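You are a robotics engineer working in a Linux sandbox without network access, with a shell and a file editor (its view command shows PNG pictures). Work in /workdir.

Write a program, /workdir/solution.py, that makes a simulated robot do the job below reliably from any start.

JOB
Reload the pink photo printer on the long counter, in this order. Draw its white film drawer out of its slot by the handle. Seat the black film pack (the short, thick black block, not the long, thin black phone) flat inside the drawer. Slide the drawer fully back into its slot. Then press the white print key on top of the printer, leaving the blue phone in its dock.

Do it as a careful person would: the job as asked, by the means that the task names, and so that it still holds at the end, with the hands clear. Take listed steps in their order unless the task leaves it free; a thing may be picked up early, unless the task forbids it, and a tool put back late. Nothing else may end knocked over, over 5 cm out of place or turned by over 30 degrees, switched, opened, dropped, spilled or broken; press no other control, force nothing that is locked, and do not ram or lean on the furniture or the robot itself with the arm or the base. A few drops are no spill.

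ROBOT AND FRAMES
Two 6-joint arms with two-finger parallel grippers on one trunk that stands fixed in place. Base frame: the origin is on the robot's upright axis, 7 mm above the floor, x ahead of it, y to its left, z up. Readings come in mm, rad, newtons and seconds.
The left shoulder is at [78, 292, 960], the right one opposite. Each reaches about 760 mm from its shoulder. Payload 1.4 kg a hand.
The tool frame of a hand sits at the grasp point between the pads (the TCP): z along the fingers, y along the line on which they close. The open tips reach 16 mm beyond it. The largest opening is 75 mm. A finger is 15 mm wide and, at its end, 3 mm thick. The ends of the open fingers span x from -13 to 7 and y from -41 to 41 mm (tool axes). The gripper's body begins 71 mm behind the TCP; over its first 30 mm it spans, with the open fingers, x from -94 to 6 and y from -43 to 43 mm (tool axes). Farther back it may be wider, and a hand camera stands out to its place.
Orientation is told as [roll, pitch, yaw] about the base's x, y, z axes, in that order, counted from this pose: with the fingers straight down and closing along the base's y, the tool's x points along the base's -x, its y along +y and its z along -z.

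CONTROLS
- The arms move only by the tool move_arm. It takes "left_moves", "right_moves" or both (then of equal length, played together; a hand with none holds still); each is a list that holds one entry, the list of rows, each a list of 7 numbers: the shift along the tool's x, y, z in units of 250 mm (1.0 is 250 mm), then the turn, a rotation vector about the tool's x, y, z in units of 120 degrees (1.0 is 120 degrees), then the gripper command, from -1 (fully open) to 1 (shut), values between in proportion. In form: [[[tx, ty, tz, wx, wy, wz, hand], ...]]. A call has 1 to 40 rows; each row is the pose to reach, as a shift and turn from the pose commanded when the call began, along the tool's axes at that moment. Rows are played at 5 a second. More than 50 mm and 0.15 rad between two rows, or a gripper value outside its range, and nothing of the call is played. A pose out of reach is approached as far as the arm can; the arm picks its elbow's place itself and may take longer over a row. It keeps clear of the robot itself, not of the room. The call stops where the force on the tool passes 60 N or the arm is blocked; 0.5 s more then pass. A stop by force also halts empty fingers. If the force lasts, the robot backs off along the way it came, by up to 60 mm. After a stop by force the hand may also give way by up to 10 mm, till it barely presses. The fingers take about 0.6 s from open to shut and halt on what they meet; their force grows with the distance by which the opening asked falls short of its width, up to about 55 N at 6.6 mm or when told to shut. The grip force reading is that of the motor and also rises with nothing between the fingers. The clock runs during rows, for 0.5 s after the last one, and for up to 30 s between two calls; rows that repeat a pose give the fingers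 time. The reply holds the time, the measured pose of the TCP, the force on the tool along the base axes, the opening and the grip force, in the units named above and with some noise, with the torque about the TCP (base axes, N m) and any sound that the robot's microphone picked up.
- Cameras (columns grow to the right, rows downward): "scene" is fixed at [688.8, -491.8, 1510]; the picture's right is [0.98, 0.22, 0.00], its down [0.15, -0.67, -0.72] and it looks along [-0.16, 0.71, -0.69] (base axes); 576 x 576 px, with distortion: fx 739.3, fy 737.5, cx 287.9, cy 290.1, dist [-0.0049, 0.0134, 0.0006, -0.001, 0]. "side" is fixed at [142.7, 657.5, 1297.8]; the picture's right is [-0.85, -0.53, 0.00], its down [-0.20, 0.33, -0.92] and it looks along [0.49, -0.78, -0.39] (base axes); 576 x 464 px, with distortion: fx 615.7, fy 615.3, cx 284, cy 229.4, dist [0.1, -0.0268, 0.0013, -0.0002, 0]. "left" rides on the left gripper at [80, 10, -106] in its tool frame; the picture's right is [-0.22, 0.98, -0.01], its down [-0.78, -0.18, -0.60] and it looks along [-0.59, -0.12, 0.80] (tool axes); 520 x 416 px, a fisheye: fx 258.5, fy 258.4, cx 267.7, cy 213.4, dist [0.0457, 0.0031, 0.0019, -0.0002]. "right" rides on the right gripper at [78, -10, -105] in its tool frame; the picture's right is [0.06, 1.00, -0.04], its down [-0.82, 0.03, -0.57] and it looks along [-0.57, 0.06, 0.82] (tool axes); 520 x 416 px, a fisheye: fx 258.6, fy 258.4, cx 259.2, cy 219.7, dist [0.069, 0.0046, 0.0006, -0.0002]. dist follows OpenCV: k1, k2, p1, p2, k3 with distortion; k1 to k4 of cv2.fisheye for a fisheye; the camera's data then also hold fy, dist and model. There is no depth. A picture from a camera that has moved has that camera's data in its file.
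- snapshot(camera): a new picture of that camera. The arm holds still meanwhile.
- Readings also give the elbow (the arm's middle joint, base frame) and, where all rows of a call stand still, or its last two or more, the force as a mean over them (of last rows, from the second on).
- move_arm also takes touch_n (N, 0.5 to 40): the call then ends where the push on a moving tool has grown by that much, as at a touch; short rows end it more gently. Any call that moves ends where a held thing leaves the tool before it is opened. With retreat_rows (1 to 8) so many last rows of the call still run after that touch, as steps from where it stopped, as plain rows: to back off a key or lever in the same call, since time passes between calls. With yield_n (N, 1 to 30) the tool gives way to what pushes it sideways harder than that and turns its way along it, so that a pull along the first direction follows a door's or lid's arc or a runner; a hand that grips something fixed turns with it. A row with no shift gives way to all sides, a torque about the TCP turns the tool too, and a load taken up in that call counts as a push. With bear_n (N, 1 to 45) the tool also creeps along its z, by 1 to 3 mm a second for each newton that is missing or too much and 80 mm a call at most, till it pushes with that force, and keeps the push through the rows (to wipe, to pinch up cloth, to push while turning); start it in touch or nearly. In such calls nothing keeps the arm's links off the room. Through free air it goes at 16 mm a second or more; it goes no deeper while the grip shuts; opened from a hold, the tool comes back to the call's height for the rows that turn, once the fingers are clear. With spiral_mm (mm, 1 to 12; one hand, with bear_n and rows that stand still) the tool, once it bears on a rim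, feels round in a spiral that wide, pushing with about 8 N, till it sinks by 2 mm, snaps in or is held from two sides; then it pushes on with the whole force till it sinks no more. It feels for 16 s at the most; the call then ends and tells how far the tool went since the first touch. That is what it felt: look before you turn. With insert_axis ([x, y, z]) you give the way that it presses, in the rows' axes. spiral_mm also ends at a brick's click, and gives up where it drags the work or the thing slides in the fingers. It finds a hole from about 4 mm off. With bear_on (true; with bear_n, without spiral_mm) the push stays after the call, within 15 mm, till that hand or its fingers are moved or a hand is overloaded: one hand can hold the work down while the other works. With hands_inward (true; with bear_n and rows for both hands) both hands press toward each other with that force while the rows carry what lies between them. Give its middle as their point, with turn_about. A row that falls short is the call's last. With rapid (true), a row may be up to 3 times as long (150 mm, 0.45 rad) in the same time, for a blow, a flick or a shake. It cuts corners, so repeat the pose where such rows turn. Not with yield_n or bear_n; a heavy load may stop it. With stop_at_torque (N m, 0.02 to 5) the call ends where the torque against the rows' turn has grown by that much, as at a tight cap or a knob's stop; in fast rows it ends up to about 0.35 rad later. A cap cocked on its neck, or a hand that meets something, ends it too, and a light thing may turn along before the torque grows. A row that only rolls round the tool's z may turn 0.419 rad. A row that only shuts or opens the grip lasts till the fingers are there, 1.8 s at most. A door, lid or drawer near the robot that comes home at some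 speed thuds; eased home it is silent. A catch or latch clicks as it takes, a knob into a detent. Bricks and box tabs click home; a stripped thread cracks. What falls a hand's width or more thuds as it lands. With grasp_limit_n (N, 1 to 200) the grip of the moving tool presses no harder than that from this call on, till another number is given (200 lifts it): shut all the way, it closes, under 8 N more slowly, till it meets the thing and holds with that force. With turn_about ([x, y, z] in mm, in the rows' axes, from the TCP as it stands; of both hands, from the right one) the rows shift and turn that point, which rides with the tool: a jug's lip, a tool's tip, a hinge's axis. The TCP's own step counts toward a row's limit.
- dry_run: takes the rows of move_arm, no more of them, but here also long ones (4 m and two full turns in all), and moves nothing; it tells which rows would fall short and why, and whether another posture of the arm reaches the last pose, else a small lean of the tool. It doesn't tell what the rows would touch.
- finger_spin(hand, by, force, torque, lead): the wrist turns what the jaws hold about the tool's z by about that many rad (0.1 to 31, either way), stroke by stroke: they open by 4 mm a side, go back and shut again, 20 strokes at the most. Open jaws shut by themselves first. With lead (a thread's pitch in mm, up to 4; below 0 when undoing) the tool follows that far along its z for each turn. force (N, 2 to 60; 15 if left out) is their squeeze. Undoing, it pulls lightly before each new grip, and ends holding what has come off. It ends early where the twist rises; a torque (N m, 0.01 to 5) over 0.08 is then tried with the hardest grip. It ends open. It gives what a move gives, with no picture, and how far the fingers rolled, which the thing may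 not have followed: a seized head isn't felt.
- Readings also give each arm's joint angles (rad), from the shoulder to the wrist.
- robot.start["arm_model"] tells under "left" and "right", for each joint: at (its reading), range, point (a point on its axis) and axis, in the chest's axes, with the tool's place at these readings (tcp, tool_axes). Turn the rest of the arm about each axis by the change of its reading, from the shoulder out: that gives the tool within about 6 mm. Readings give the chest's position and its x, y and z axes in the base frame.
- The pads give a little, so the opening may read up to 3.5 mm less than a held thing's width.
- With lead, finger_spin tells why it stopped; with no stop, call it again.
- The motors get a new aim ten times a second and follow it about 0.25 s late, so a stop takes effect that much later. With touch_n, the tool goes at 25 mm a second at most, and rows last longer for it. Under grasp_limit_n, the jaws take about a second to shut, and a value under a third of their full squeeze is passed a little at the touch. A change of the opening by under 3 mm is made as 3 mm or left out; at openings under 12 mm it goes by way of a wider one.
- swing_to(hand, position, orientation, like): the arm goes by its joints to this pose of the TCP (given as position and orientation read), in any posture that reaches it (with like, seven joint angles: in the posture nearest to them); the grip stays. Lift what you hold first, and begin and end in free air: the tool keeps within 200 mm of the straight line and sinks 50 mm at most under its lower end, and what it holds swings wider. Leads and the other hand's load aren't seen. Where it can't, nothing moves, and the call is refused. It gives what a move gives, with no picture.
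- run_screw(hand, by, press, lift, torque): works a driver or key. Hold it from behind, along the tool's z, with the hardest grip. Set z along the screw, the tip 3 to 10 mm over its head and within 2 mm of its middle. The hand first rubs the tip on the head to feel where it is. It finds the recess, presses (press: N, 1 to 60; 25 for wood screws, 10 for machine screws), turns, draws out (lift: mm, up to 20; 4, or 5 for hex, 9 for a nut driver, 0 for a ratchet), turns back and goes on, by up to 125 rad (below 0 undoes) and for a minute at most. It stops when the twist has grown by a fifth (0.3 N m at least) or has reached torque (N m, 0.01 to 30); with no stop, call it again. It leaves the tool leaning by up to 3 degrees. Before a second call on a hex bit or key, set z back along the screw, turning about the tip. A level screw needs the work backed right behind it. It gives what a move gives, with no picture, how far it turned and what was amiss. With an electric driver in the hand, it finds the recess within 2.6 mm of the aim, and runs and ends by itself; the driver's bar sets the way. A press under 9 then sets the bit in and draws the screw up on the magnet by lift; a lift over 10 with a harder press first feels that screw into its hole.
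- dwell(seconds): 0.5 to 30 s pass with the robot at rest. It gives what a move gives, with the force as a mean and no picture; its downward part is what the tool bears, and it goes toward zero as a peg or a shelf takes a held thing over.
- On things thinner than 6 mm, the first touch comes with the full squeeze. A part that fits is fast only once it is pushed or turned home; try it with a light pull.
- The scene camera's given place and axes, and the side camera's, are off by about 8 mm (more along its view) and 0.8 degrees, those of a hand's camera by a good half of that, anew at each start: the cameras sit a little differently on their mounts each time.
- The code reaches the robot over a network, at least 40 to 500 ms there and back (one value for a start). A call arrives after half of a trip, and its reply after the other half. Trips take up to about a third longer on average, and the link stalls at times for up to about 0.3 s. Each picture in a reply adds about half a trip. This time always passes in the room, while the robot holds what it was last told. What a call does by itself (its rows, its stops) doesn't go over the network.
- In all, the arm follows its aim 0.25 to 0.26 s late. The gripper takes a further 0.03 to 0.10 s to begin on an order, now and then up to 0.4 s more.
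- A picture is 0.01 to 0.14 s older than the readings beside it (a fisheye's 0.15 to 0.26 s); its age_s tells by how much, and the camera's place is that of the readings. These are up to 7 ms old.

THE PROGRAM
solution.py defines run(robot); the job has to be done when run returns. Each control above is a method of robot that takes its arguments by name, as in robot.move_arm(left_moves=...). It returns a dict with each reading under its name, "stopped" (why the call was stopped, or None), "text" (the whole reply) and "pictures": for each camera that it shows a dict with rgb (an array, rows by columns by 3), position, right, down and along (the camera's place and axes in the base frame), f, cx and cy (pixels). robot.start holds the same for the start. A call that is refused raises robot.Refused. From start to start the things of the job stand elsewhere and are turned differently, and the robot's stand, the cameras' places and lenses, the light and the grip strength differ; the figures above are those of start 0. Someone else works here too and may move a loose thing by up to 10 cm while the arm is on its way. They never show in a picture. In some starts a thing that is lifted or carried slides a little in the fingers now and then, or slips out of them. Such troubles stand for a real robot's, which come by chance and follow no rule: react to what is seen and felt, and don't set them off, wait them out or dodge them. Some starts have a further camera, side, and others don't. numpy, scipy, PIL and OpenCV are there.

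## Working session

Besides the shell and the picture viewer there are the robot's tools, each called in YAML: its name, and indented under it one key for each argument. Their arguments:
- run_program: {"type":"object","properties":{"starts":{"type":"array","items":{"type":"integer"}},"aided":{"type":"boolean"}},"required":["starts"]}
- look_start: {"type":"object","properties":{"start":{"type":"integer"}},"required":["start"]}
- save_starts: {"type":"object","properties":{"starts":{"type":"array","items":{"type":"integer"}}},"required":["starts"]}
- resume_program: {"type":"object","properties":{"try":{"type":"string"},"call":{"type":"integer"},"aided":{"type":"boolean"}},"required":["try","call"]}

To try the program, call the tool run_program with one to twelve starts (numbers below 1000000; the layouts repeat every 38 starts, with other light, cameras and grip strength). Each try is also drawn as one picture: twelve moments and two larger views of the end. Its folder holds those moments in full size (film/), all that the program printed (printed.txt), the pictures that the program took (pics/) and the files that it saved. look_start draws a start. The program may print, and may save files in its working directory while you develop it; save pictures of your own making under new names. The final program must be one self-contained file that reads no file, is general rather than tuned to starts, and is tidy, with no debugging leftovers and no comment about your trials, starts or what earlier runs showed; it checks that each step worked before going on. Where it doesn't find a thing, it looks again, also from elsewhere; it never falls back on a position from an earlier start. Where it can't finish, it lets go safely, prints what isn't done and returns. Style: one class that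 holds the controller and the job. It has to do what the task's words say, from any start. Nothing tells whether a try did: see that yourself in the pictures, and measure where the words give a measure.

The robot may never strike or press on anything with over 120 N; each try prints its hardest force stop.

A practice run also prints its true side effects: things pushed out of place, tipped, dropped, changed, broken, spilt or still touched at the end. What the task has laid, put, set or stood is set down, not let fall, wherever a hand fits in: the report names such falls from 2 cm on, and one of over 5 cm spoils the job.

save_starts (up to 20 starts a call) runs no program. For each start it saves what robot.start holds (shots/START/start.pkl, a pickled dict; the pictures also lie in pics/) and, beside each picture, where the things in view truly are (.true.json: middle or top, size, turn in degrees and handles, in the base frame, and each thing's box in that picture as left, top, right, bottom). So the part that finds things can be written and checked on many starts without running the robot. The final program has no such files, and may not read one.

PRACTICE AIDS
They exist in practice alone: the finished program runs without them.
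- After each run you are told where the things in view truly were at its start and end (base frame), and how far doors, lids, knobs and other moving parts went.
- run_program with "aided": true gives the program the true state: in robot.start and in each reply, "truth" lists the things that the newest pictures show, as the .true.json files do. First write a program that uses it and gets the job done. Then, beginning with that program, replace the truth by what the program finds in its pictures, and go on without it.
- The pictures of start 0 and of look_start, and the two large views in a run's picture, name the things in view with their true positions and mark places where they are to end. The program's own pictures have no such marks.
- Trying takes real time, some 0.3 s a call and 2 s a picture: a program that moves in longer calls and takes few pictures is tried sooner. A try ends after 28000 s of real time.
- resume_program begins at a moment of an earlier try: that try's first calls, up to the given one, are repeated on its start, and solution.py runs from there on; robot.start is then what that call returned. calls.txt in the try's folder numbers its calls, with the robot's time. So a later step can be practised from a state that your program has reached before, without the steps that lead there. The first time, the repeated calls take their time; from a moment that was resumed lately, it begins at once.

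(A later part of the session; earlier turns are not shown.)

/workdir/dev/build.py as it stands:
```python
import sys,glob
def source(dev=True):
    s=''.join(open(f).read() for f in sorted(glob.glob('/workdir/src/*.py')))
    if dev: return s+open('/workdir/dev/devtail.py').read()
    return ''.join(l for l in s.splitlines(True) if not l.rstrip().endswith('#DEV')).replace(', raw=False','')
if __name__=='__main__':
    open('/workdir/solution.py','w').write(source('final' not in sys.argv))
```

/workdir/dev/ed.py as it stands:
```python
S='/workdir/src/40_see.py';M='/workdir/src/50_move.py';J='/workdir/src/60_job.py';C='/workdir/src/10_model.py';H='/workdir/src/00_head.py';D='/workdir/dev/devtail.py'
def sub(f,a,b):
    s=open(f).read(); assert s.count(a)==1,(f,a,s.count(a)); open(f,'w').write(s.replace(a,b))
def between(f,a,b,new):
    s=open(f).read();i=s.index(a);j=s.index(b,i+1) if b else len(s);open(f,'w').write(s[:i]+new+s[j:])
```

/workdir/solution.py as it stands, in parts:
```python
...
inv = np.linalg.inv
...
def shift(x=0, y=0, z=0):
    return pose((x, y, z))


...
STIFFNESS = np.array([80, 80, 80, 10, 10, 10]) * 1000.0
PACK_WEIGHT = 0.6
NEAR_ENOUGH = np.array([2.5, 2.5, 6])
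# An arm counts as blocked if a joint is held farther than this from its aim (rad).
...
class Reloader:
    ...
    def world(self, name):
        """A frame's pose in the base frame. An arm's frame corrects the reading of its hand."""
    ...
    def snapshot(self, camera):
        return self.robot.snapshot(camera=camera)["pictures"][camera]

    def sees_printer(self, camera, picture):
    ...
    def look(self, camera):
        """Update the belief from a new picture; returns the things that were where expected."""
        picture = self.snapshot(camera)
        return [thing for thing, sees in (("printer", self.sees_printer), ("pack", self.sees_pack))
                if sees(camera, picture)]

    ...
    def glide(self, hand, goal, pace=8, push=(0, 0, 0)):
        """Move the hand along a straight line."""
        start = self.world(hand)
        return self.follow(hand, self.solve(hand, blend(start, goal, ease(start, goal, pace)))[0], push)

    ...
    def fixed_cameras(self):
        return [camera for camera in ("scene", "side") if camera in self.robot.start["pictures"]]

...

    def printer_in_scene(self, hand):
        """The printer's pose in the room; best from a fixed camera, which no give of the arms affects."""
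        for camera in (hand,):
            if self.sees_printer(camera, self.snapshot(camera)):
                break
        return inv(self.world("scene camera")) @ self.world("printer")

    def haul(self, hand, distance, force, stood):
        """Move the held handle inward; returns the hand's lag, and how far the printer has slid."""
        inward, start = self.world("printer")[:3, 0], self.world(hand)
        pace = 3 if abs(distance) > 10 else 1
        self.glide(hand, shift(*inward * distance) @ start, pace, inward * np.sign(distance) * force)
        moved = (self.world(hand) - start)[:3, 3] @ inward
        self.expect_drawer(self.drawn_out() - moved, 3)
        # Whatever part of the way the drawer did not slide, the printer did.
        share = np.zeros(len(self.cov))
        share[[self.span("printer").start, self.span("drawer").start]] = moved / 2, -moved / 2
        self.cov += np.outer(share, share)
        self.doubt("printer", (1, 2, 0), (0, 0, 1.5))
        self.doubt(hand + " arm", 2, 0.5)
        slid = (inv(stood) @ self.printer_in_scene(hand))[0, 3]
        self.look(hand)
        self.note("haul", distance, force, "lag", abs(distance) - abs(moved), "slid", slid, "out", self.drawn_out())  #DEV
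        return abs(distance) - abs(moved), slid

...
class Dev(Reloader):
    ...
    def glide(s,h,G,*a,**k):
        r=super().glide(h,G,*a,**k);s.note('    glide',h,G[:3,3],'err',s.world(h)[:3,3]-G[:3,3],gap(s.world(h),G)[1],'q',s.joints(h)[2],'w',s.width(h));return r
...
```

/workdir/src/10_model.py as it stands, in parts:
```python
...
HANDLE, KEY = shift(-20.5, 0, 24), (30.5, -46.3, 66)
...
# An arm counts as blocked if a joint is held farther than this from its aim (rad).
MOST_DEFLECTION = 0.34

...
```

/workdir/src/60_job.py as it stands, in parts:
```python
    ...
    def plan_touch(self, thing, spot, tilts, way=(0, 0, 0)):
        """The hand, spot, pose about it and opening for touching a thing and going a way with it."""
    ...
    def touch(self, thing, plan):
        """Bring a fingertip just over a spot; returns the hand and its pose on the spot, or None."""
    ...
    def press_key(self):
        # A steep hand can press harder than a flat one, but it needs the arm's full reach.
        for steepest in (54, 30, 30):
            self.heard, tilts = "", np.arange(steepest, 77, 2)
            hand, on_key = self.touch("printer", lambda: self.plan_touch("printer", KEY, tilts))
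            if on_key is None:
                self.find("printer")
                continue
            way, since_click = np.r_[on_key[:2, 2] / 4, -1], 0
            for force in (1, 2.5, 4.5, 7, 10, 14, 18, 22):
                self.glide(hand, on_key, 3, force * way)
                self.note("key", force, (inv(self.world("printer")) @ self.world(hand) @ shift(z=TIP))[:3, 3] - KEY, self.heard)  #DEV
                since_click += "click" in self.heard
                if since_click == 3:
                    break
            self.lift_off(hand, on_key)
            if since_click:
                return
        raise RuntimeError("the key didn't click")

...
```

run_program:
  starts: [123,88,122,131]

```text
start 123: the program ran to its end; ended at 293 s after 208 calls; force stops 0; side effects: none; picture: runs/049_start123/film.png
truly, at the start (base frame, mm): film drawer middle [774.0, 106.0, 817.0], slid to 0.0 (shut 0.0, open 110.0); film pack middle [661.0, -94.0, 809.0], turned -71.0 degrees; film drawer top [778.0, 107.0, 813.0], turned -87.0 degrees; photo printer print key middle [753.0, 59.0, 864.0], slid to -0.0 (shut 0.0, open 3.0)
truly, at the end (base frame, mm): film drawer middle [776.0, 107.0, 817.0], slid to 0.0 (shut 0.0, open 110.0); film pack middle [778.0, 107.0, 822.0], turned -89.0 degrees; photo printer print key middle [753.0, 61.0, 864.0], slid to -0.0 (shut 0.0, open 3.0); trip form middle [562.0, 514.0, 800.0], its own corners [[625.0, 626.0, 800.0], [478.0, 612.0, 800.0], [498.0, 403.0, 800.0], [645.0, 417.0, 801.0]], 100% lying open; card pouch middle [583.0, -446.0, 801.0], turned 94.0 degrees; mobile phone middle [595.0, -316.0, 805.0], turned 71.0 degrees; card pouch middle [591.0, -576.0, 801.0], turned 94.0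 degrees
truly, parts that move: film drawer slides from 0 (shut) to 110 (open) mm: 0 at the start, 0 to 110 on the way, 0 at the end; photo printer print key slides from 0 (shut) to 3 (open) mm: -0 at the start, -0 to 3 on the way, -0 at the end; printer bed slides from -50 (shut) to 65 (open) mm: 0 at the start, 0 to 0 on the way, 0 at the end; second counter top drawer slides from 0 (shut) to 448 (open) mm: 0 at the start, 0 to 0 on the way, 0 at the end; print head slides from -65 (shut) to 80 (open) mm: 0 at the start, 0 to 0 on the way, 0 at the end; printer gantry slides from 0 (shut) to 66 (open) mm: 0.1 at the start, 0.1 to 0.1 on the way, 0.1 at the end; filament printer switch slides from 0 (shut) to 12 (open) mm: 0 at the start, 0 to 0 on the way, 0 at the end; laminator switch slides from 0 (shut) to 12 (open) mm: 0 at the start, 0 to 0 on the way, 0 at the end
Done: find the printer and the pack
Done: draw out the drawer
Done: seat the film pack
Done: shut the drawer
Done: press the print key
calls 208 pics 98 cpu 22 P [711.3 109.3 803.8 1.4] out 0.21 K drawer [57.0 0.00 22.0] [0.00 -0.00 -0.00]

start 88: the program ran to its end; ended at 200 s after 131 calls; force stops 0; side effects: none; picture: runs/049_start88/film.png
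truly, at the start (base frame, mm): film drawer middle [783.0, -37.0, 813.0], slid to 0.0 (shut 0.0, open 110.0); film pack middle [550.0, 22.0, 805.0], turned 158.0 degrees; photo printer print key middle [754.0, -80.0, 860.0], slid to -0.0 (shut 0.0, open 3.0)
truly, at the end (base frame, mm): film drawer middle [783.0, -37.0, 813.0], slid to 0.0 (shut 0.0, open 110.0); film pack middle [784.0, -37.0, 818.0], turned 85.0 degrees; film drawer top [787.0, -38.0, 809.0], turned -97.0 degrees; photo printer print key middle [755.0, -80.0, 860.0], slid to -0.0 (shut 0.0, open 3.0); mobile phone middle [537.0, -445.0, 801.0], turned 99.0 degrees; card pouch middle [503.0, -550.0, 797.0], turned 84.0 degrees; trip form middle [641.0, 401.0, 796.0], its own corners [[722.0, 500.0, 796.0], [574.0, 510.0, 796.0], [560.0, 301.0, 796.0], [707.0, 291.0, 797.0]], 100% lying open; card pouch middle [489.0, -679.0, 797.0], turned 84.0 degrees
truly, parts that move: film drawer slides from 0 (shut) to 110 (open) mm: 0 at the start, 0 to 110 on the way, 0 at the end; photo printer print key slides from 0 (shut) to 3 (open) mm: -0 at the start, -0 to 1.9 on the way, -0 at the end; second counter top drawer slides from 0 (shut) to 448 (open) mm: 0 at the start, 0 to 0 on the way, 0 at the end; printer bed slides from -50 (shut) to 65 (open) mm: 0 at the start, 0 to 0 on the way, 0 at the end; printer gantry slides from 0 (shut) to 66 (open) mm: 0.1 at the start, 0.1 to 0.1 on the way, 0.1 at the end; print head slides from -65 (shut) to 80 (open) mm: 0 at the start, 0 to 0 on the way, 0 at the end
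Done: find the printer and the pack
Done: draw out the drawer
Done: seat the film pack
Done: shut the drawer
Done: press the print key
calls 131 pics 57 cpu 12 P [728.6 -29.0 800.8 -6.5] out 0.00 K drawer [57.0 0.00 22.0] [0.00 -0.00 -0.00]

start 122: the program ran to its end; ended at 249 s after 162 calls; force stops 0; side effects: none; picture: runs/049_start122/film.png
truly, at the start (base frame, mm): film drawer middle [784.0, 101.0, 823.0], slid to 0.0 (shut 0.0, open 110.0); film pack middle [543.0, -156.0, 815.0], turned 76.0 degrees; photo printer print key middle [764.0, 54.0, 869.0], slid to -0.0 (shut 0.0, open 3.0); mobile phone middle [615.0, -335.0, 810.0], turned 96.0 degrees; card pouch middle [603.0, -455.0, 806.0], turned 95.0 degrees; card pouch middle [614.0, -584.0, 806.0], turned 95.0 degrees
truly, at the end (base frame, mm): film drawer middle [787.0, 102.0, 823.0], slid to 0.0 (shut 0.0, open 110.0); film pack middle [787.0, 103.0, 828.0], turned 94.0 degrees; film drawer top [791.0, 103.0, 819.0], turned -86.0 degrees; photo printer print key middle [767.0, 55.0, 869.0], slid to -0.0 (shut 0.0, open 3.0); trip form middle [564.0, 505.0, 806.0], its own corners [[625.0, 618.0, 806.0], [478.0, 601.0, 806.0], [502.0, 392.0, 806.0], [649.0, 409.0, 806.0]], 100% lying open; card pouch middle [603.0, -455.0, 806.0], turned 95.0 degrees; mobile phone middle [615.0, -335.0, 810.0], turned 96.0 degrees; card pouch middle [614.0, -584.0, 806.0], turned 95.0 degrees
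truly, parts that move: film drawer slides from 0 (shut) to 110 (open) mm: 0 at the start, 0 to 109.4 on the way, 0 at the end; photo printer print key slides from 0 (shut) to 3 (open) mm: -0 at the start, -0 to 3 on the way, -0 at the end; printer bed slides from -50 (shut) to 65 (open) mm: 0 at the start, 0 to 0 on the way, 0 at the end; second counter top drawer slides from 0 (shut) to 448 (open) mm: 0 at the start, 0 to 0 on the way, 0 at the end; printer gantry slides from 0 (shut) to 66 (open) mm: 0.1 at the start, 0.1 to 0.1 on the way, 0.1 at the end; print head slides from -65 (shut) to 80 (open) mm: 0 at the start, 0 to 0 on the way, 0 at the end
Done: find the printer and the pack
Done: draw out the drawer
Done: seat the film pack
Done: shut the drawer
Done: press the print key
calls 162 pics 74 cpu 16 P [732.4 101.0 803.3 3.7] out 0.56 K drawer [56.4 -0.00 22.0] [0.00 0.00 0.00]

start 131: the program ran to its end; ended at 569 s after 374 calls; force stops 0; side effects: none; picture: runs/049_start131/film.png
truly, at the start (base frame, mm): film drawer middle [769.0, 41.0, 819.0], slid to 0.0 (shut 0.0, open 110.0); film pack middle [637.0, -111.0, 810.0], turned 25.0 degrees; photo printer print key middle [747.0, -6.0, 865.0], slid to -0.0 (shut 0.0, open 3.0); mobile phone middle [597.0, -380.0, 806.0], turned 91.0 degrees
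truly, at the end (base frame, mm): film drawer middle [731.0, 44.0, 819.0], slid to 32.5 (shut 0.0, open 110.0); film pack middle [737.0, 42.0, 823.0], turned 84.0 degrees; film drawer top [735.0, 43.0, 814.0], turned -96.0 degrees; photo printer print key middle [736.0, -3.0, 865.0], slid to -0.0 (shut 0.0, open 3.0); trip form middle [558.0, 450.0, 802.0], its own corners [[623.0, 562.0, 802.0], [475.0, 548.0, 802.0], [494.0, 339.0, 802.0], [642.0, 352.0, 802.0]], 100% lying open; mobile phone middle [597.0, -380.0, 806.0], turned 91.0 degrees; card pouch middle [597.0, -524.0, 802.0], turned 116.0 degrees; paper stack middle [564.0, 711.0, 807.0], turned -2.0 degrees
truly, parts that move: film drawer slides from 0 (shut) to 110 (open) mm: 0 at the start, 0 to 110 on the way, 32.5 at the end; photo printer print key slides from 0 (shut) to 3 (open) mm: -0 at the start, -0 to -0 on the way, -0 at the end; second counter top drawer slides from 0 (shut) to 448 (open) mm: 72.5 at the start, 72.5 to 72.5 on the way, 72.5 at the end; printer bed slides from -50 (shut) to 65 (open) mm: 0 at the start, 0 to 0 on the way, 0 at the end; printer gantry slides from 0 (shut) to 66 (open) mm: 0.1 at the start, 0.1 to 0.1 on the way, 0.1 at the end; print head slides from -65 (shut) to 80 (open) mm: 0 at the start, 0 to 0 on the way, 0 at the end; laminator switch slides from 0 (shut) to 12 (open) mm: 0 at the start, 0 to 0 on the way, 0 at the end
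Done: find the printer and the pack
Done: draw out the drawer
Done: seat the film pack
Not done: shut the drawer, press the print key (the drawer stays 34 mm out)
calls 374 pics 163 cpu 30 P [728.4 29.0 803.0 -4.4] out 33.7 K drawer [57.0 0.00 22.0] [-0.00 -0.00 0.00]
```

```bash
cd /workdir; grep -n "haul\|at handle\|!!" runs/049_start131/notes.txt | cut -d: -f2 | cut -c1-110; echo; grep "haul" runs/048_start131/notes.txt | cut -c1-100
```

```text
25 50s at handle [0.02 -0.77 -0.74]
30 54s haul -12.0 1.5 lag 6.9 slid -3.1 out 0.33
53 93s at handle [-0.53 -0.04 0.10]
59 100s haul -11.0 5.0 lag 6.3 slid -0.79 out 3.7
62 102s haul -11.0 8.1 lag 2.0 slid -1.2 out 12.1
65 104s haul -11.0 9.1 lag 1.7 slid -1.4 out 21.1
68 106s haul -11.0 9.9 lag 1.2 slid -1.1 out 31.4
71 108s haul -11.0 10.5 lag -1.0 slid -1.5 out 43.2
74 110s haul -11.0 10.0 lag 0.80 slid -1.5 out 53.5
77 112s haul -11.0 10.4 lag -0.20 slid -2.3 out 64.1
80 113s haul -11.0 10.3 lag 0.49 slid -3.2 out 74.1
83 115s haul -11.0 10.6 lag -0.80 slid -4.3 out 84.7
86 117s haul -11.0 10.2 lag -0.20 slid -4.6 out 95.5
89 119s haul -10.5 10.1 lag 0.50 slid -4.5 out 105.6
92 122s haul -6.9 10.3 lag 3.6 slid -4.4 out 108.2
135 194s at handle [-0.69 0.57 -0.54]
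141 202s haul 11.0 10.3 lag 2.5 slid 6.7 out 109.5
147 212s haul -6.7 3 lag -0.57 slid 0.09 out 108.9
165 244s at handle [-0.05 -0.28 -0.17]
171 251s haul 11.0 11.6 lag -1.2 slid 6.2 out 101.1
177 261s haul -6.2 3 lag 0.58 slid 1.5 out 100.6
195 290s at handle [0.80 -0.95 -0.01]
201 298s haul 11.0 11.0 lag 0.34 slid 6.4 out 96.0
207 307s haul -6.4 3 lag 1.3 slid 1.2 out 93.6
225 336s at handle [-0.97 -0.10 -0.42]
231 344s haul 11.0 11.1 lag 0.71 slid 4.2 out 87.0
234 346s haul 11.0 11.5 lag 0.91 slid 4.8 out 77.8
237 348s haul 11.0 11.9 lag -0.49 slid 5.6 out 66.9
243 358s haul -5.6 3 lag 0.54 slid 1.3 out 66.6
263 389s at handle [-0.09 -1.0 -0.21]
269 397s haul 11.0 11.7 lag -0.74 slid 5.7 out 60.0
275 406s haul -5.7 3 lag 0.61 slid 1.3 out 60.2
294 437s at handle [-0.10 1.1 -0.34]
300 444s haul 11.0 11.3 lag 1.7 slid 5.5 out 56.1
306 454s haul -5.5 3 lag 0.69 slid 1.4 out 55.5
324 484s at handle [-0.08 -2.5 -0.09]
330 491s haul 11.0 12.2 lag -0.93 slid 5.7 out 49.1
336 501s haul -5.7 3 lag 1.3 slid 3.0 out 49.5
354 530s at handle [-0.75 -1.8 -0.08]
360 538s haul 11.0 11.7 lag -0.10 slid 5.5 out 43.4
363 540s haul 11.0 11.7 lag 0.91 slid 5.7 out 33.6
369 549s haul -5.7 3 lag 0.82 slid 2.2 out 33.3

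34 57s haul -12.0 1.5 lag 7.2 slid -2.1 out 0.38
63 103s haul -11.0 5.1 lag 5.4 slid -0.11 out 4.4
66 105s haul -11.0 7.8 lag 2.4 slid -0.09 out 12.5
69 107s haul -11.0 9.0 lag 0.99 slid -0.11 out 22.4
72 109s haul -11.0 9.5 lag -0.01 slid -0.11 out 33.3
75 111s haul -11.0 9.5 lag 0.70 slid -0.08 out 43.7
78 113s haul -11.0 9.8 lag -0.40 slid -0.16 out 54.5
81 115s haul -11.0 9.6 lag -0.40 slid -0.17 out 66.0
84 117s haul -11.0 9.4 lag 0.09 slid -0.20 out 76.7
87 119s haul -11.0 9.5 lag -0.21 slid -0.25 out 87.6
90 121s haul -11.0 9.4 lag 1.1 slid -0.24 out 97.5
93 124s haul -8.5 9.9 lag 0.29 slid -0.24 out 105.9
96 126s haul -6.6 10.1 lag 2.6 slid -0.53 out 109.3
142 208s haul 11.0 10.1 lag 0.37 slid 0.67 out 104.2
145 211s haul 11.0 10.2 lag 0.40 slid 0.91 out 94.0
148 213s haul 11.0 10.4 lag -0.30 slid 1.2 out 83.1
151 214s haul 11.0 10.3 lag 0.90 slid 1.3 out 73.5
154 216s haul 11.0 10.7 lag 0.20 slid 1.4 out 62.9
157 218s haul 11.0 10.8 lag 0.20 slid 1.6 out 52.3
160 220s haul 11.0 10.9 lag 0.50 slid 1.7 out 42.0
163 222s haul 11.0 11.2 lag 0.70 slid 1.9 out 31.7
166 224s haul 11.0 11.6 lag 0.70 slid 2.0 out 21.7
169 226s haul 11.0 11.9 lag -0.10 slid 2.1 out 10.8
172 229s haul 6.8 11.9 lag 0.35 slid 2.1 out 4.1
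175 231s haul 6.6 12.0 lag 0.85 slid 3.5 out 0.53
```

```bash
cd /workdir/dev && python3 - <<'E'
from ed import *
between(J,'    def printer_in_scene(self, hand):','    def haul(self','''    def printer_in_scene(self, hand, push=0):
        """The printer's pose in the room, while a hand pushes the drawer inward."""
        give = 0
        if not any(self.sees_printer(camera, self.snapshot(camera)) for camera in self.fixed_cameras()):
            self.look(hand)
            give = push * ARM_GIVE
        return inv(self.world("scene camera")) @ self.world("printer") @ shift(-give)

''')
sub(J,'''        pace = 3 if abs(distance) > 10 else 1
        self.glide(hand, shift(*inward * distance) @ start, pace, inward * np.sign(distance) * force)
''','''        pace, push = 3 if abs(distance) > 10 else 1, np.sign(distance) * force
        self.glide(hand, shift(*inward * distance) @ start, pace, inward * push)
''')
sub(J,'slid = (inv(stood) @ self.printer_in_scene(hand))[0, 3]','slid = (inv(stood) @ self.printer_in_scene(hand, push))[0, 3]')
sub(C,'PACK_WEIGHT = 0.6\n','# How far an arm bends without its readings showing it (mm / N).\nARM_GIVE = 0.45\nPACK_WEIGHT = 0.6\n')
E
python3 build.py && sed -i 's/if not any(self.sees_printer(camera, self.snapshot(camera)) for camera in self.fixed_cameras()):/if True:/' ../solution.py && grep -n "if True:" ../solution.py
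```

```text
1177:        if True:
```

run_program:
  starts: [131,117,126]

```text
start 131: the program ran to its end; ended at 275 s after 198 calls; force stops 0; side effects: none; picture: runs/050_start131/film.png
truly, at the start (base frame, mm): film drawer middle [769.0, 41.0, 819.0], slid to 0.0 (shut 0.0, open 110.0); film pack middle [637.0, -111.0, 810.0], turned 25.0 degrees; photo printer print key middle [747.0, -6.0, 865.0], slid to -0.0 (shut 0.0, open 3.0); mobile phone middle [597.0, -380.0, 806.0], turned 91.0 degrees
truly, at the end (base frame, mm): film drawer middle [772.0, 42.0, 819.0], slid to 0.0 (shut 0.0, open 110.0); film pack middle [775.0, 42.0, 823.0], turned 89.0 degrees; photo printer print key middle [748.0, -3.0, 865.0], slid to -0.0 (shut 0.0, open 3.0); trip form middle [558.0, 450.0, 802.0], its own corners [[623.0, 562.0, 802.0], [475.0, 548.0, 802.0], [494.0, 339.0, 802.0], [642.0, 352.0, 802.0]], 100% lying open; mobile phone middle [597.0, -380.0, 806.0], turned 91.0 degrees; card pouch middle [597.0, -524.0, 802.0], turned 116.0 degrees; paper stack middle [564.0, 711.0, 807.0], turned -2.0 degrees
truly, parts that move: film drawer slides from 0 (shut) to 110 (open) mm: 0 at the start, 0 to 110 on the way, 0 at the end; photo printer print key slides from 0 (shut) to 3 (open) mm: -0 at the start, -0 to 3 on the way, -0 at the end; second counter top drawer slides from 0 (shut) to 448 (open) mm: 72.5 at the start, 72.5 to 72.5 on the way, 72.5 at the end; printer bed slides from -50 (shut) to 65 (open) mm: 0 at the start, 0 to 0 on the way, 0 at the end; printer gantry slides from 0 (shut) to 66 (open) mm: 0.1 at the start, 0.1 to 0.1 on the way, 0.1 at the end; print head slides from -65 (shut) to 80 (open) mm: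 0 at the start, 0 to 0 on the way, 0 at the end
Done: find the printer and the pack
Done: draw out the drawer
Done: seat the film pack
Done: shut the drawer
Done: press the print key
calls 198 pics 97 cpu 19 P [719.3 35.6 804.0 -0.37] out 0.10 K drawer [56.9 -0.00 22.0] [-0.00 -0.00 -0.00]

start 117: the program ran to its end; ended at 369 s after 230 calls; force stops 0; side effects: none; picture: runs/050_start117/film.png
truly, at the start (base frame, mm): film drawer middle [754.0, 75.0, 817.0], slid to 0.0 (shut 0.0, open 110.0); film pack middle [550.0, -33.0, 809.0], turned 5.0 degrees; film drawer top [758.0, 76.0, 813.0], turned -88.0 degrees; photo printer print key middle [732.0, 29.0, 863.0], slid to -0.0 (shut 0.0, open 3.0); mobile phone middle [578.0, -344.0, 804.0], turned 36.0 degrees; card pouch middle [547.0, -488.0, 800.0], turned 83.0 degrees; card pouch middle [606.0, -582.0, 800.0], turned 109.0 degrees; second counter top drawer middle [670.0, -169.0, 608.0], slid to 27.6 (shut 0.0, open 448.0); printer bed middle [811.0, -407.0, 860.0], slid to 0.0 (shut -50.0, open 65.0); filament printer switch middle [725.0, -582.0, 851.0], slid to 0.0 (shut 0.0, open 12.0)
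truly, at the end (base frame, mm): film drawer middle [755.0, 75.0, 817.0], slid to 0.0 (shut 0.0, open 110.0); film pack middle [757.0, 77.0, 822.0], turned 92.0 degrees; film drawer top [759.0, 75.0, 813.0], turned -88.0 degrees; photo printer print key middle [733.0, 28.0, 863.0], slid to -0.0 (shut 0.0, open 3.0); trip form middle [546.0, 486.0, 800.0], its own corners [[611.0, 597.0, 800.0], [464.0, 584.0, 800.0], [481.0, 375.0, 800.0], [629.0, 387.0, 800.0]], 100% lying open; card pouch middle [547.0, -488.0, 800.0], turned 83.0 degrees; mobile phone middle [578.0, -344.0, 804.0], turned 36.0 degrees; card pouch middle [606.0, -582.0, 800.0], turned 109.0 degrees
truly, parts that move: film drawer slides from 0 (shut) to 110 (open) mm: 0 at the start, 0 to 110 on the way, 0 at the end; photo printer print key slides from 0 (shut) to 3 (open) mm: -0 at the start, -0 to 3 on the way, -0 at the end; second counter top drawer slides from 0 (shut) to 448 (open) mm: 27.6 at the start, 27.6 to 27.6 on the way, 27.6 at the end; printer bed slides from -50 (shut) to 65 (open) mm: 0 at the start, 0 to 0 on the way, 0 at the end; filament printer switch slides from 0 (shut) to 12 (open) mm: 0 at the start, 0 to 0 on the way, 0 at the end; print head slides from -65 (shut) to 80 (open) mm: 0 at the start, 0 to 0 on the way, 0 at the end; printer gantry slides from 0 (shut) to 66 (open) mm: 0.1 at the start, 0.1 to 0.1 on the way, 0.1 at the end; laminator switch slides from 0 (shut) to 12 (open) mm: 0 at the start, 0 to 0 on the way, 0 at the end
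Done: find the printer and the pack
Done: draw out the drawer
Done: seat the film pack
Done: shut the drawer
Done: press the print key
calls 230 pics 108 cpu 21 P [706.2 76.7 806.5 0.87] out 0.36 K drawer [57.0 -0.00 22.0] [-0.00 0.00 0.00]

start 126: the program ran to its end; ended at 285 s after 185 calls; force stops 0; side effects: none; picture: runs/050_start126/film.png
truly, at the start (base frame, mm): film drawer middle [783.0, -37.0, 813.0], slid to 0.0 (shut 0.0, open 110.0); film pack middle [550.0, 22.0, 805.0], turned 158.0 degrees; film drawer top [786.0, -37.0, 809.0], turned -97.0 degrees; photo printer print key middle [754.0, -80.0, 860.0], slid to -0.0 (shut 0.0, open 3.0)
truly, at the end (base frame, mm): film drawer middle [783.0, -39.0, 813.0], slid to 0.0 (shut 0.0, open 110.0); film pack middle [786.0, -35.0, 818.0], turned 82.0 degrees; photo printer print key middle [754.0, -82.0, 860.0], slid to -0.0 (shut 0.0, open 3.0); mobile phone middle [537.0, -445.0, 801.0], turned 99.0 degrees; card pouch middle [503.0, -550.0, 797.0], turned 84.0 degrees; card pouch middle [489.0, -679.0, 797.0], turned 84.0 degrees; trip form middle [641.0, 401.0, 796.0], its own corners [[722.0, 500.0, 796.0], [574.0, 510.0, 796.0], [560.0, 301.0, 796.0], [707.0, 291.0, 797.0]], 100% lying open
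truly, parts that move: film drawer slides from 0 (shut) to 110 (open) mm: 0 at the start, 0 to 110 on the way, 0 at the end; photo printer print key slides from 0 (shut) to 3 (open) mm: -0 at the start, -0 to 3 on the way, -0 at the end; second counter top drawer slides from 0 (shut) to 448 (open) mm: 0 at the start, 0 to 0 on the way, 0 at the end; printer bed slides from -50 (shut) to 65 (open) mm: 0 at the start, 0 to 0 on the way, 0 at the end; laminator switch slides from 0 (shut) to 12 (open) mm: 0 at the start, 0 to 0 on the way, 0 at the end; printer gantry slides from 0 (shut) to 66 (open) mm: 0.1 at the start, 0.1 to 0.1 on the way, 0.1 at the end; print head slides from -65 (shut) to 80 (open) mm: 0 at the start, 0 to 0 on the way, 0 at the end
Done: find the printer and the pack
Done: draw out the drawer
Done: seat the film pack
Done: shut the drawer
Done: press the print key
calls 185 pics 84 cpu 16 P [729.7 -27.4 798.9 -7.0] out 0.00 K drawer [56.9 0.00 22.0] [0.00 0.00 -0.00]
```

```bash
cd /workdir/dev && python3 - <<'E'
from ed import *
sub(J,'''        # A steep hand can press harder than a flat one, but it needs the arm's full reach.
        for steepest in (54, 30, 30):
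            self.heard, tilts = "", np.arange(steepest, 77, 2)
            hand, on_key = self.touch("printer", lambda: self.plan_touch("printer", KEY, tilts))
''','''        """Press harder step by step, till two steps beyond the key's click."""
        for _ in range(3):
            self.heard = ""
            hand, on_key = self.touch("printer", lambda: self.plan_touch("printer", KEY, np.arange(42, 77, 2)))
''')
sub(C,'MOST_DEFLECTION = 0.34','MOST_DEFLECTION = 0.36')
E
python3 build.py
```

```text
(no output)
```

run_program:
  starts: [88,90,153,155,156,158,166,167]

```text
start 88: the program ran to its end; ended at 228 s after 152 calls; force stops 0; side effects: none; picture: runs/051_start88/film.png
truly, at the start (base frame, mm): film drawer middle [783.0, -37.0, 813.0], slid to 0.0 (shut 0.0, open 110.0); film pack middle [550.0, 22.0, 805.0], turned 158.0 degrees; photo printer print key middle [754.0, -80.0, 860.0], slid to -0.0 (shut 0.0, open 3.0)
truly, at the end (base frame, mm): film drawer middle [783.0, -37.0, 813.0], slid to 0.0 (shut 0.0, open 110.0); film pack middle [785.0, -37.0, 818.0], turned 84.0 degrees; film drawer top [787.0, -38.0, 809.0], turned -97.0 degrees; photo printer print key middle [755.0, -80.0, 860.0], slid to -0.0 (shut 0.0, open 3.0); mobile phone middle [537.0, -445.0, 801.0], turned 99.0 degrees; card pouch middle [503.0, -550.0, 797.0], turned 84.0 degrees; trip form middle [641.0, 401.0, 796.0], its own corners [[722.0, 500.0, 796.0], [574.0, 510.0, 796.0], [560.0, 301.0, 796.0], [707.0, 291.0, 797.0]], 100% lying open; card pouch middle [489.0, -679.0, 797.0], turned 84.0 degrees; filament printer switch middle [653.0, -682.0, 847.0], slid to 0.0 (shut 0.0, open 12.0)
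truly, parts that move: film drawer slides from 0 (shut) to 110 (open) mm: 0 at the start, 0 to 110 on the way, 0 at the end; photo printer print key slides from 0 (shut) to 3 (open) mm: -0 at the start, -0 to 2.7 on the way, -0 at the end; second counter top drawer slides from 0 (shut) to 448 (open) mm: 0 at the start, 0 to 0 on the way, 0 at the end; printer bed slides from -50 (shut) to 65 (open) mm: 0 at the start, 0 to 0 on the way, 0 at the end; filament printer switch slides from 0 (shut) to 12 (open) mm: 0 at the start, 0 to 0 on the way, 0 at the end; printer gantry slides from 0 (shut) to 66 (open) mm: 0.1 at the start, 0.1 to 0.1 on the way, 0.1 at the end; print head slides from -65 (shut) to 80 (open) mm: 0 at the start, 0 to 0 on the way, 0 at the end
Done: find the printer and the pack
Done: draw out the drawer
Done: seat the film pack
Done: shut the drawer
Done: press the print key
calls 152 pics 68 cpu 23 P [728.3 -23.1 800.0 -6.6] out 0.00 K drawer [57.0 -0.00 22.0] [-0.00 0.00 0.00]

start 90: the program ran to its end; ended at 199 s after 119 calls; force stops 0; side effects: none; picture: runs/051_start90/film.png
truly, at the start (base frame, mm): film drawer middle [797.0, 59.0, 808.0], slid to 0.0 (shut 0.0, open 110.0); film pack middle [552.0, -99.0, 800.0], turned -93.0 degrees; film drawer top [800.0, 59.0, 804.0], turned -92.0 degrees; photo printer print key middle [772.0, 14.0, 854.0], slid to -0.0 (shut 0.0, open 3.0)
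truly, at the end (base frame, mm): film drawer middle [798.0, 59.0, 808.0], slid to 0.0 (shut 0.0, open 110.0); film pack middle [798.0, 60.0, 813.0], turned -92.0 degrees; photo printer print key middle [773.0, 14.0, 854.0], slid to -0.0 (shut 0.0, open 3.0); card pouch middle [579.0, -504.0, 791.0], turned 74.0 degrees; mobile phone middle [594.0, -348.0, 795.0], turned 86.0 degrees; trip form middle [617.0, 483.0, 791.0], its own corners [[689.0, 589.0, 791.0], [541.0, 586.0, 791.0], [545.0, 376.0, 791.0], [693.0, 379.0, 791.0]], 100% lying open; card pouch middle [538.0, -660.0, 791.0], turned 81.0 degrees
truly, parts that move: film drawer slides from 0 (shut) to 110 (open) mm: 0 at the start, 0 to 110 on the way, 0 at the end; photo printer print key slides from 0 (shut) to 3 (open) mm: -0 at the start, -0 to 3 on the way, -0 at the end; printer bed slides from -50 (shut) to 65 (open) mm: 0 at the start, 0 to 0 on the way, 0 at the end; second counter top drawer slides from 0 (shut) to 448 (open) mm: 38 at the start, 38 to 38 on the way, 38 at the end
Done: find the printer and the pack
Done: draw out the drawer
Done: seat the film pack
Done: shut the drawer
Done: press the print key
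calls 119 pics 55 cpu 13 P [750.9 57.4 795.1 -2.1] out 0.30 K drawer [57.0 0.00 22.0] [-0.00 -0.00 -0.00]

start 153: the program ran to its end; ended at 197 s after 138 calls; force stops 0; side effects: none; picture: runs/051_start153/film.png
truly, at the start (base frame, mm): film drawer middle [747.0, 101.0, 822.0], slid to 0.0 (shut 0.0, open 110.0); film pack middle [614.0, 3.0, 814.0], turned 22.0 degrees; photo printer print key middle [728.0, 53.0, 868.0], slid to -0.0 (shut 0.0, open 3.0); mobile phone middle [589.0, -335.0, 810.0], turned 133.0 degrees; card pouch middle [579.0, -459.0, 805.0], turned 96.0 degrees; card pouch middle [593.0, -588.0, 805.0], turned 96.0 degrees; second counter top drawer middle [703.0, -144.0, 614.0], slid to 0.0 (shut 0.0, open 448.0); printer bed middle [830.0, -378.0, 865.0], slid to 0.0 (shut -50.0, open 65.0); filament printer switch middle [753.0, -557.0, 856.0], slid to 0.0 (shut 0.0, open 12.0)
truly, at the end (base frame, mm): film drawer middle [747.0, 101.0, 822.0], slid to 0.0 (shut 0.0, open 110.0); film pack middle [749.0, 101.0, 827.0], turned 95.0 degrees; photo printer print key middle [728.0, 53.0, 868.0], slid to -0.0 (shut 0.0, open 3.0); trip form middle [517.0, 500.0, 805.0], its own corners [[576.0, 614.0, 805.0], [429.0, 593.0, 805.0], [459.0, 385.0, 805.0], [605.0, 406.0, 805.0]], 100% lying open; card pouch middle [579.0, -459.0, 805.0], turned 96.0 degrees; mobile phone middle [589.0, -335.0, 810.0], turned 133.0 degrees; card pouch middle [593.0, -588.0, 805.0], turned 96.0 degrees; paper stack middle [510.0, 760.0, 811.0], turned 1.0 degrees
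truly, parts that move: film drawer slides from 0 (shut) to 110 (open) mm: 0 at the start, 0 to 110 on the way, 0 at the end; photo printer print key slides from 0 (shut) to 3 (open) mm: -0 at the start, -0 to 3 on the way, -0 at the end; second counter top drawer slides from 0 (shut) to 448 (open) mm: 0 at the start, 0 to 0 on the way, 0 at the end; printer bed slides from -50 (shut) to 65 (open) mm: 0 at the start, 0 to 0 on the way, 0 at the end; filament printer switch slides from 0 (shut) to 12 (open) mm: 0 at the start, 0 to 0 on the way, 0 at the end; print head slides from -65 (shut) to 80 (open) mm: 0 at the start, 0 to 0 on the way, 0 at the end; printer gantry slides from 0 (shut) to 66 (open) mm: 0.1 at the start, 0.1 to 0.1 on the way, 0.1 at the end
Done: find the printer and the pack
Done: draw out the drawer
Done: seat the film pack
Done: shut the drawer
Done: press the print key
calls 138 pics 60 cpu 18 P [690.8 97.1 811.1 5.0] out 0.08 K drawer [57.0 -0.00 22.0] [-0.00 -0.00 -0.00]

start 155: the program ran to its end; ended at 187 s after 120 calls; force stops 0; side effects: none; picture: runs/051_start155/film.png
truly, at the start (base frame, mm): film drawer middle [754.0, 76.0, 817.0], slid to 0.0 (shut 0.0, open 110.0); film pack middle [550.0, -33.0, 809.0], turned 5.0 degrees; photo printer print key middle [732.0, 29.0, 863.0], slid to -0.0 (shut 0.0, open 3.0); trip form middle [546.0, 486.0, 800.0], its own corners [[611.0, 597.0, 800.0], [463.0, 584.0, 800.0], [481.0, 375.0, 800.0], [629.0, 388.0, 800.0]], 100% lying open
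truly, at the end (base frame, mm): film drawer middle [755.0, 76.0, 817.0], slid to 0.0 (shut 0.0, open 110.0); film pack middle [756.0, 76.0, 822.0], turned -88.0 degrees; film drawer top [759.0, 76.0, 813.0], turned -88.0 degrees; photo printer print key middle [733.0, 29.0, 863.0], slid to -0.0 (shut 0.0, open 3.0); trip form middle [546.0, 486.0, 800.0], its own corners [[611.0, 597.0, 800.0], [463.0, 584.0, 800.0], [481.0, 375.0, 800.0], [629.0, 388.0, 800.0]], 100% lying open; card pouch middle [547.0, -487.0, 800.0], turned 83.0 degrees; mobile phone middle [578.0, -343.0, 804.0], turned 36.0 degrees; card pouch middle [606.0, -582.0, 800.0], turned 109.0 degrees
truly, parts that move: film drawer slides from 0 (shut) to 110 (open) mm: 0 at the start, 0 to 109.4 on the way, 0 at the end; photo printer print key slides from 0 (shut) to 3 (open) mm: -0 at the start, -0 to 3 on the way, -0 at the end; printer bed slides from -50 (shut) to 65 (open) mm: 0 at the start, 0 to 0 on the way, 0 at the end; second counter top drawer slides from 0 (shut) to 448 (open) mm: 27.6 at the start, 27.6 to 27.6 on the way, 27.6 at the end; print head slides from -65 (shut) to 80 (open) mm: 0 at the start, 0 to 0 on the way, 0 at the end
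Done: find the printer and the pack
Done: draw out the drawer
Done: seat the film pack
Done: shut the drawer
Done: press the print key
calls 120 pics 55 cpu 15 P [711.0 72.2 803.0 2.7] out 0.00 K drawer [56.6 0.00 22.0] [0.00 -0.00 -0.00]

start 156: the program ran to its end; ended at 182 s after 126 calls; force stops 0; side effects: none; picture: runs/051_start156/film.png
truly, at the start (base frame, mm): film drawer middle [794.0, 38.0, 822.0], slid to 0.0 (shut 0.0, open 110.0); film pack middle [562.0, -169.0, 814.0], turned -12.0 degrees; film drawer top [798.0, 38.0, 818.0], turned -88.0 degrees; photo printer print key middle [773.0, -9.0, 868.0], slid to -0.0 (shut 0.0, open 3.0); trip form middle [585.0, 448.0, 805.0], its own corners [[650.0, 559.0, 805.0], [503.0, 546.0, 805.0], [521.0, 337.0, 805.0], [668.0, 350.0, 805.0]], 100% lying open
truly, at the end (base frame, mm): film drawer middle [796.0, 38.0, 822.0], slid to 0.0 (shut 0.0, open 110.0); film pack middle [798.0, 39.0, 827.0], turned -91.0 degrees; film drawer top [799.0, 39.0, 818.0], turned -88.0 degrees; photo printer print key middle [774.0, -8.0, 868.0], slid to -0.0 (shut 0.0, open 3.0); trip form middle [585.0, 448.0, 805.0], its own corners [[650.0, 559.0, 805.0], [503.0, 546.0, 805.0], [521.0, 337.0, 805.0], [668.0, 350.0, 805.0]], 100% lying open; mobile phone middle [614.0, -383.0, 809.0], turned 85.0 degrees; card pouch middle [605.0, -559.0, 805.0], turned 134.0 degrees; card pouch middle [622.0, -672.0, 805.0], turned 77.0 degrees
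truly, parts that move: film drawer slides from 0 (shut) to 110 (open) mm: 0 at the start, 0 to 110 on the way, 0 at the end; photo printer print key slides from 0 (shut) to 3 (open) mm: -0 at the start, -0 to 3 on the way, -0 at the end; second counter top drawer slides from 0 (shut) to 448 (open) mm: 42.9 at the start, 42.9 to 42.9 on the way, 42.9 at the end; printer bed slides from -50 (shut) to 65 (open) mm: 0 at the start, 0 to 0 on the way, 0 at the end; printer gantry slides from 0 (shut) to 66 (open) mm: 0.1 at the start, 0.1 to 0.1 on the way, 0.1 at the end
Done: find the printer and the pack
Done: draw out the drawer
Done: seat the film pack
Done: shut the drawer
Done: press the print key
calls 126 pics 56 cpu 15 P [754.8 44.6 809.2 1.6] out 0.22 K drawer [56.8 0.00 22.0] [-0.00 -0.00 -0.00]

start 158: the program ran to its end; ended at 163 s after 115 calls; force stops 0; side effects: none; picture: runs/051_start158/film.png
truly, at the start (base frame, mm): film drawer middle [794.0, -6.0, 821.0], slid to 0.0 (shut 0.0, open 110.0); film pack middle [554.0, -7.0, 813.0], turned 158.0 degrees; film drawer top [798.0, -6.0, 817.0], turned -89.0 degrees; photo printer print key middle [771.0, -53.0, 868.0], slid to -0.0 (shut 0.0, open 3.0)
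truly, at the end (base frame, mm): film drawer middle [796.0, -6.0, 821.0], slid to 0.0 (shut 0.0, open 110.0); film pack middle [802.0, -5.0, 826.0], turned 90.0 degrees; film drawer top [799.0, -6.0, 817.0], turned -90.0 degrees; photo printer print key middle [772.0, -52.0, 868.0], slid to -0.0 (shut 0.0, open 3.0); trip form middle [595.0, 408.0, 805.0], its own corners [[662.0, 518.0, 804.0], [515.0, 509.0, 805.0], [528.0, 299.0, 805.0], [676.0, 308.0, 805.0]], 100% lying open; mobile phone middle [604.0, -433.0, 809.0], turned 97.0 degrees; card pouch middle [585.0, -552.0, 805.0], turned 92.0 degrees; paper stack middle [608.0, 669.0, 810.0], turned -3.0 degrees; card pouch middle [588.0, -682.0, 805.0], turned 92.0 degrees
truly, parts that move: film drawer slides from 0 (shut) to 110 (open) mm: 0 at the start, 0 to 110 on the way, 0 at the end; photo printer print key slides from 0 (shut) to 3 (open) mm: -0 at the start, -0 to 3 on the way, -0 at the end; second counter top drawer slides from 0 (shut) to 448 (open) mm: 0 at the start, 0 to 0 on the way, 0 at the end; printer bed slides from -50 (shut) to 65 (open) mm: 0 at the start, 0 to 0 on the way, 0 at the end; printer gantry slides from 0 (shut) to 66 (open) mm: 0.1 at the start, 0.1 to 0.1 on the way, 0.1 at the end; print head slides from -65 (shut) to 80 (open) mm: 0 at the start, 0 to 0 on the way, 0 at the end
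Done: find the printer and the pack
Done: draw out the drawer
Done: seat the film pack
Done: shut the drawer
Done: press the print key
calls 115 pics 55 cpu 16 P [746.3 -12.9 802.0 0.48] out 0.11 K drawer [56.8 -0.00 22.0] [-0.00 0.00 0.00]

start 166: the program ran to its end; ended at 186 s after 107 calls; force stops 0; side effects: none; picture: runs/051_start166/film.png
truly, at the start (base frame, mm): film drawer middle [797.0, 59.0, 808.0], slid to 0.0 (shut 0.0, open 110.0); film pack middle [552.0, -99.0, 800.0], turned -93.0 degrees; photo printer print key middle [772.0, 14.0, 854.0], slid to -0.0 (shut 0.0, open 3.0)
truly, at the end (base frame, mm): film drawer middle [798.0, 59.0, 808.0], slid to 0.0 (shut 0.0, open 110.0); film pack middle [802.0, 58.0, 813.0], turned -92.0 degrees; photo printer print key middle [773.0, 14.0, 854.0], slid to -0.0 (shut 0.0, open 3.0); card pouch middle [579.0, -504.0, 791.0], turned 74.0 degrees; mobile phone middle [593.0, -348.0, 795.0], turned 86.0 degrees; card pouch middle [537.0, -660.0, 791.0], turned 81.0 degrees
truly, parts that move: film drawer slides from 0 (shut) to 110 (open) mm: 0 at the start, 0 to 110 on the way, 0 at the end; photo printer print key slides from 0 (shut) to 3 (open) mm: -0 at the start, -0 to 3 on the way, -0 at the end; printer bed slides from -50 (shut) to 65 (open) mm: 0 at the start, 0 to 0 on the way, 0 at the end; second counter top drawer slides from 0 (shut) to 448 (open) mm: 38 at the start, 38 to 38 on the way, 38 at the end
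Done: find the printer and the pack
Done: draw out the drawer
Done: seat the film pack
Done: shut the drawer
Done: press the print key
calls 107 pics 51 cpu 14 P [747.7 61.4 798.8 -1.8] out 0.34 K drawer [57.0 0.00 22.0] [-0.00 -0.00 0.00]

start 167: the program ran to its end; ended at 212 s after 148 calls; force stops 0; side effects: none; picture: runs/051_start167/film.png
truly, at the start (base frame, mm): film drawer middle [758.0, 156.0, 812.0], slid to 0.0 (shut 0.0, open 110.0); film pack middle [546.0, 28.0, 804.0], turned -129.0 degrees; film drawer top [762.0, 156.0, 808.0], turned -84.0 degrees; photo printer print key middle [740.0, 108.0, 858.0], slid to -0.0 (shut 0.0, open 3.0); mobile phone middle [618.0, -291.0, 800.0], turned 39.0 degrees; card pouch middle [636.0, -406.0, 795.0], turned 48.0 degrees; card pouch middle [649.0, -502.0, 796.0], turned 133.0 degrees; ballpoint pen middle [583.0, -283.0, 558.0], turned -174.0 degrees; ballpoint pen middle [579.0, -250.0, 558.0], turned -177.0 degrees; ballpoint pen middle [587.0, -315.0, 558.0], turned -170.0 degrees; ballpoint pen middle [575.0, -217.0, 558.0], turned -173.0 degrees; ballpoint pen middle [572.0, -184.0, 558.0], turned -174.0 degrees; ballpoint pen middle [568.0, -152.0, 558.0], turned -170.0 degrees; ballpoint pen middle [564.0, -119.0, 558.0], turned -172.0 degrees; ballpoint pen middle [560.0, -86.0, 558.0], turned -177.0 degrees; second counter top drawer middle [642.0, -99.0, 603.0], slid to 75.7 (shut 0.0, open 448.0)
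truly, at the end (base frame, mm): film drawer middle [760.0, 157.0, 812.0], slid to 0.0 (shut 0.0, open 110.0); film pack middle [760.0, 158.0, 817.0], turned -85.0 degrees; film drawer top [764.0, 157.0, 808.0], turned -85.0 degrees; photo printer print key middle [741.0, 109.0, 858.0], slid to -0.0 (shut 0.0, open 3.0); trip form middle [525.0, 552.0, 795.0], its own corners [[582.0, 667.0, 795.0], [436.0, 645.0, 795.0], [467.0, 437.0, 795.0], [614.0, 459.0, 795.0]], 100% lying open; card pouch middle [636.0, -406.0, 795.0], turned 48.0 degrees; mobile phone middle [618.0, -291.0, 800.0], turned 39.0 degrees; card pouch middle [649.0, -502.0, 796.0], turned 133.0 degrees
truly, parts that move: film drawer slides from 0 (shut) to 110 (open) mm: 0 at the start, 0 to 110 on the way, 0 at the end; photo printer print key slides from 0 (shut) to 3 (open) mm: -0 at the start, -0 to 2.9 on the way, -0 at the end; second counter top drawer slides from 0 (shut) to 448 (open) mm: 75.7 at the start, 75.7 to 75.7 on the way, 75.7 at the end; printer bed slides from -50 (shut) to 65 (open) mm: 0 at the start, 0 to 0 on the way, 0 at the end; print head slides from -65 (shut) to 80 (open) mm: 0 at the start, 0 to 0 on the way, 0 at the end; printer gantry slides from 0 (shut) to 66 (open) mm: 0.1 at the start, 0.1 to 0.1 on the way, 0.1 at the end
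Done: find the printer and the pack
Done: draw out the drawer
Done: seat the film pack
Done: shut the drawer
Done: press the print key
calls 148 pics 68 cpu 19 P [709.7 154.4 806.4 4.8] out 0.00 K drawer [57.0 -0.00 22.0] [0.00 -0.00 -0.00]
```

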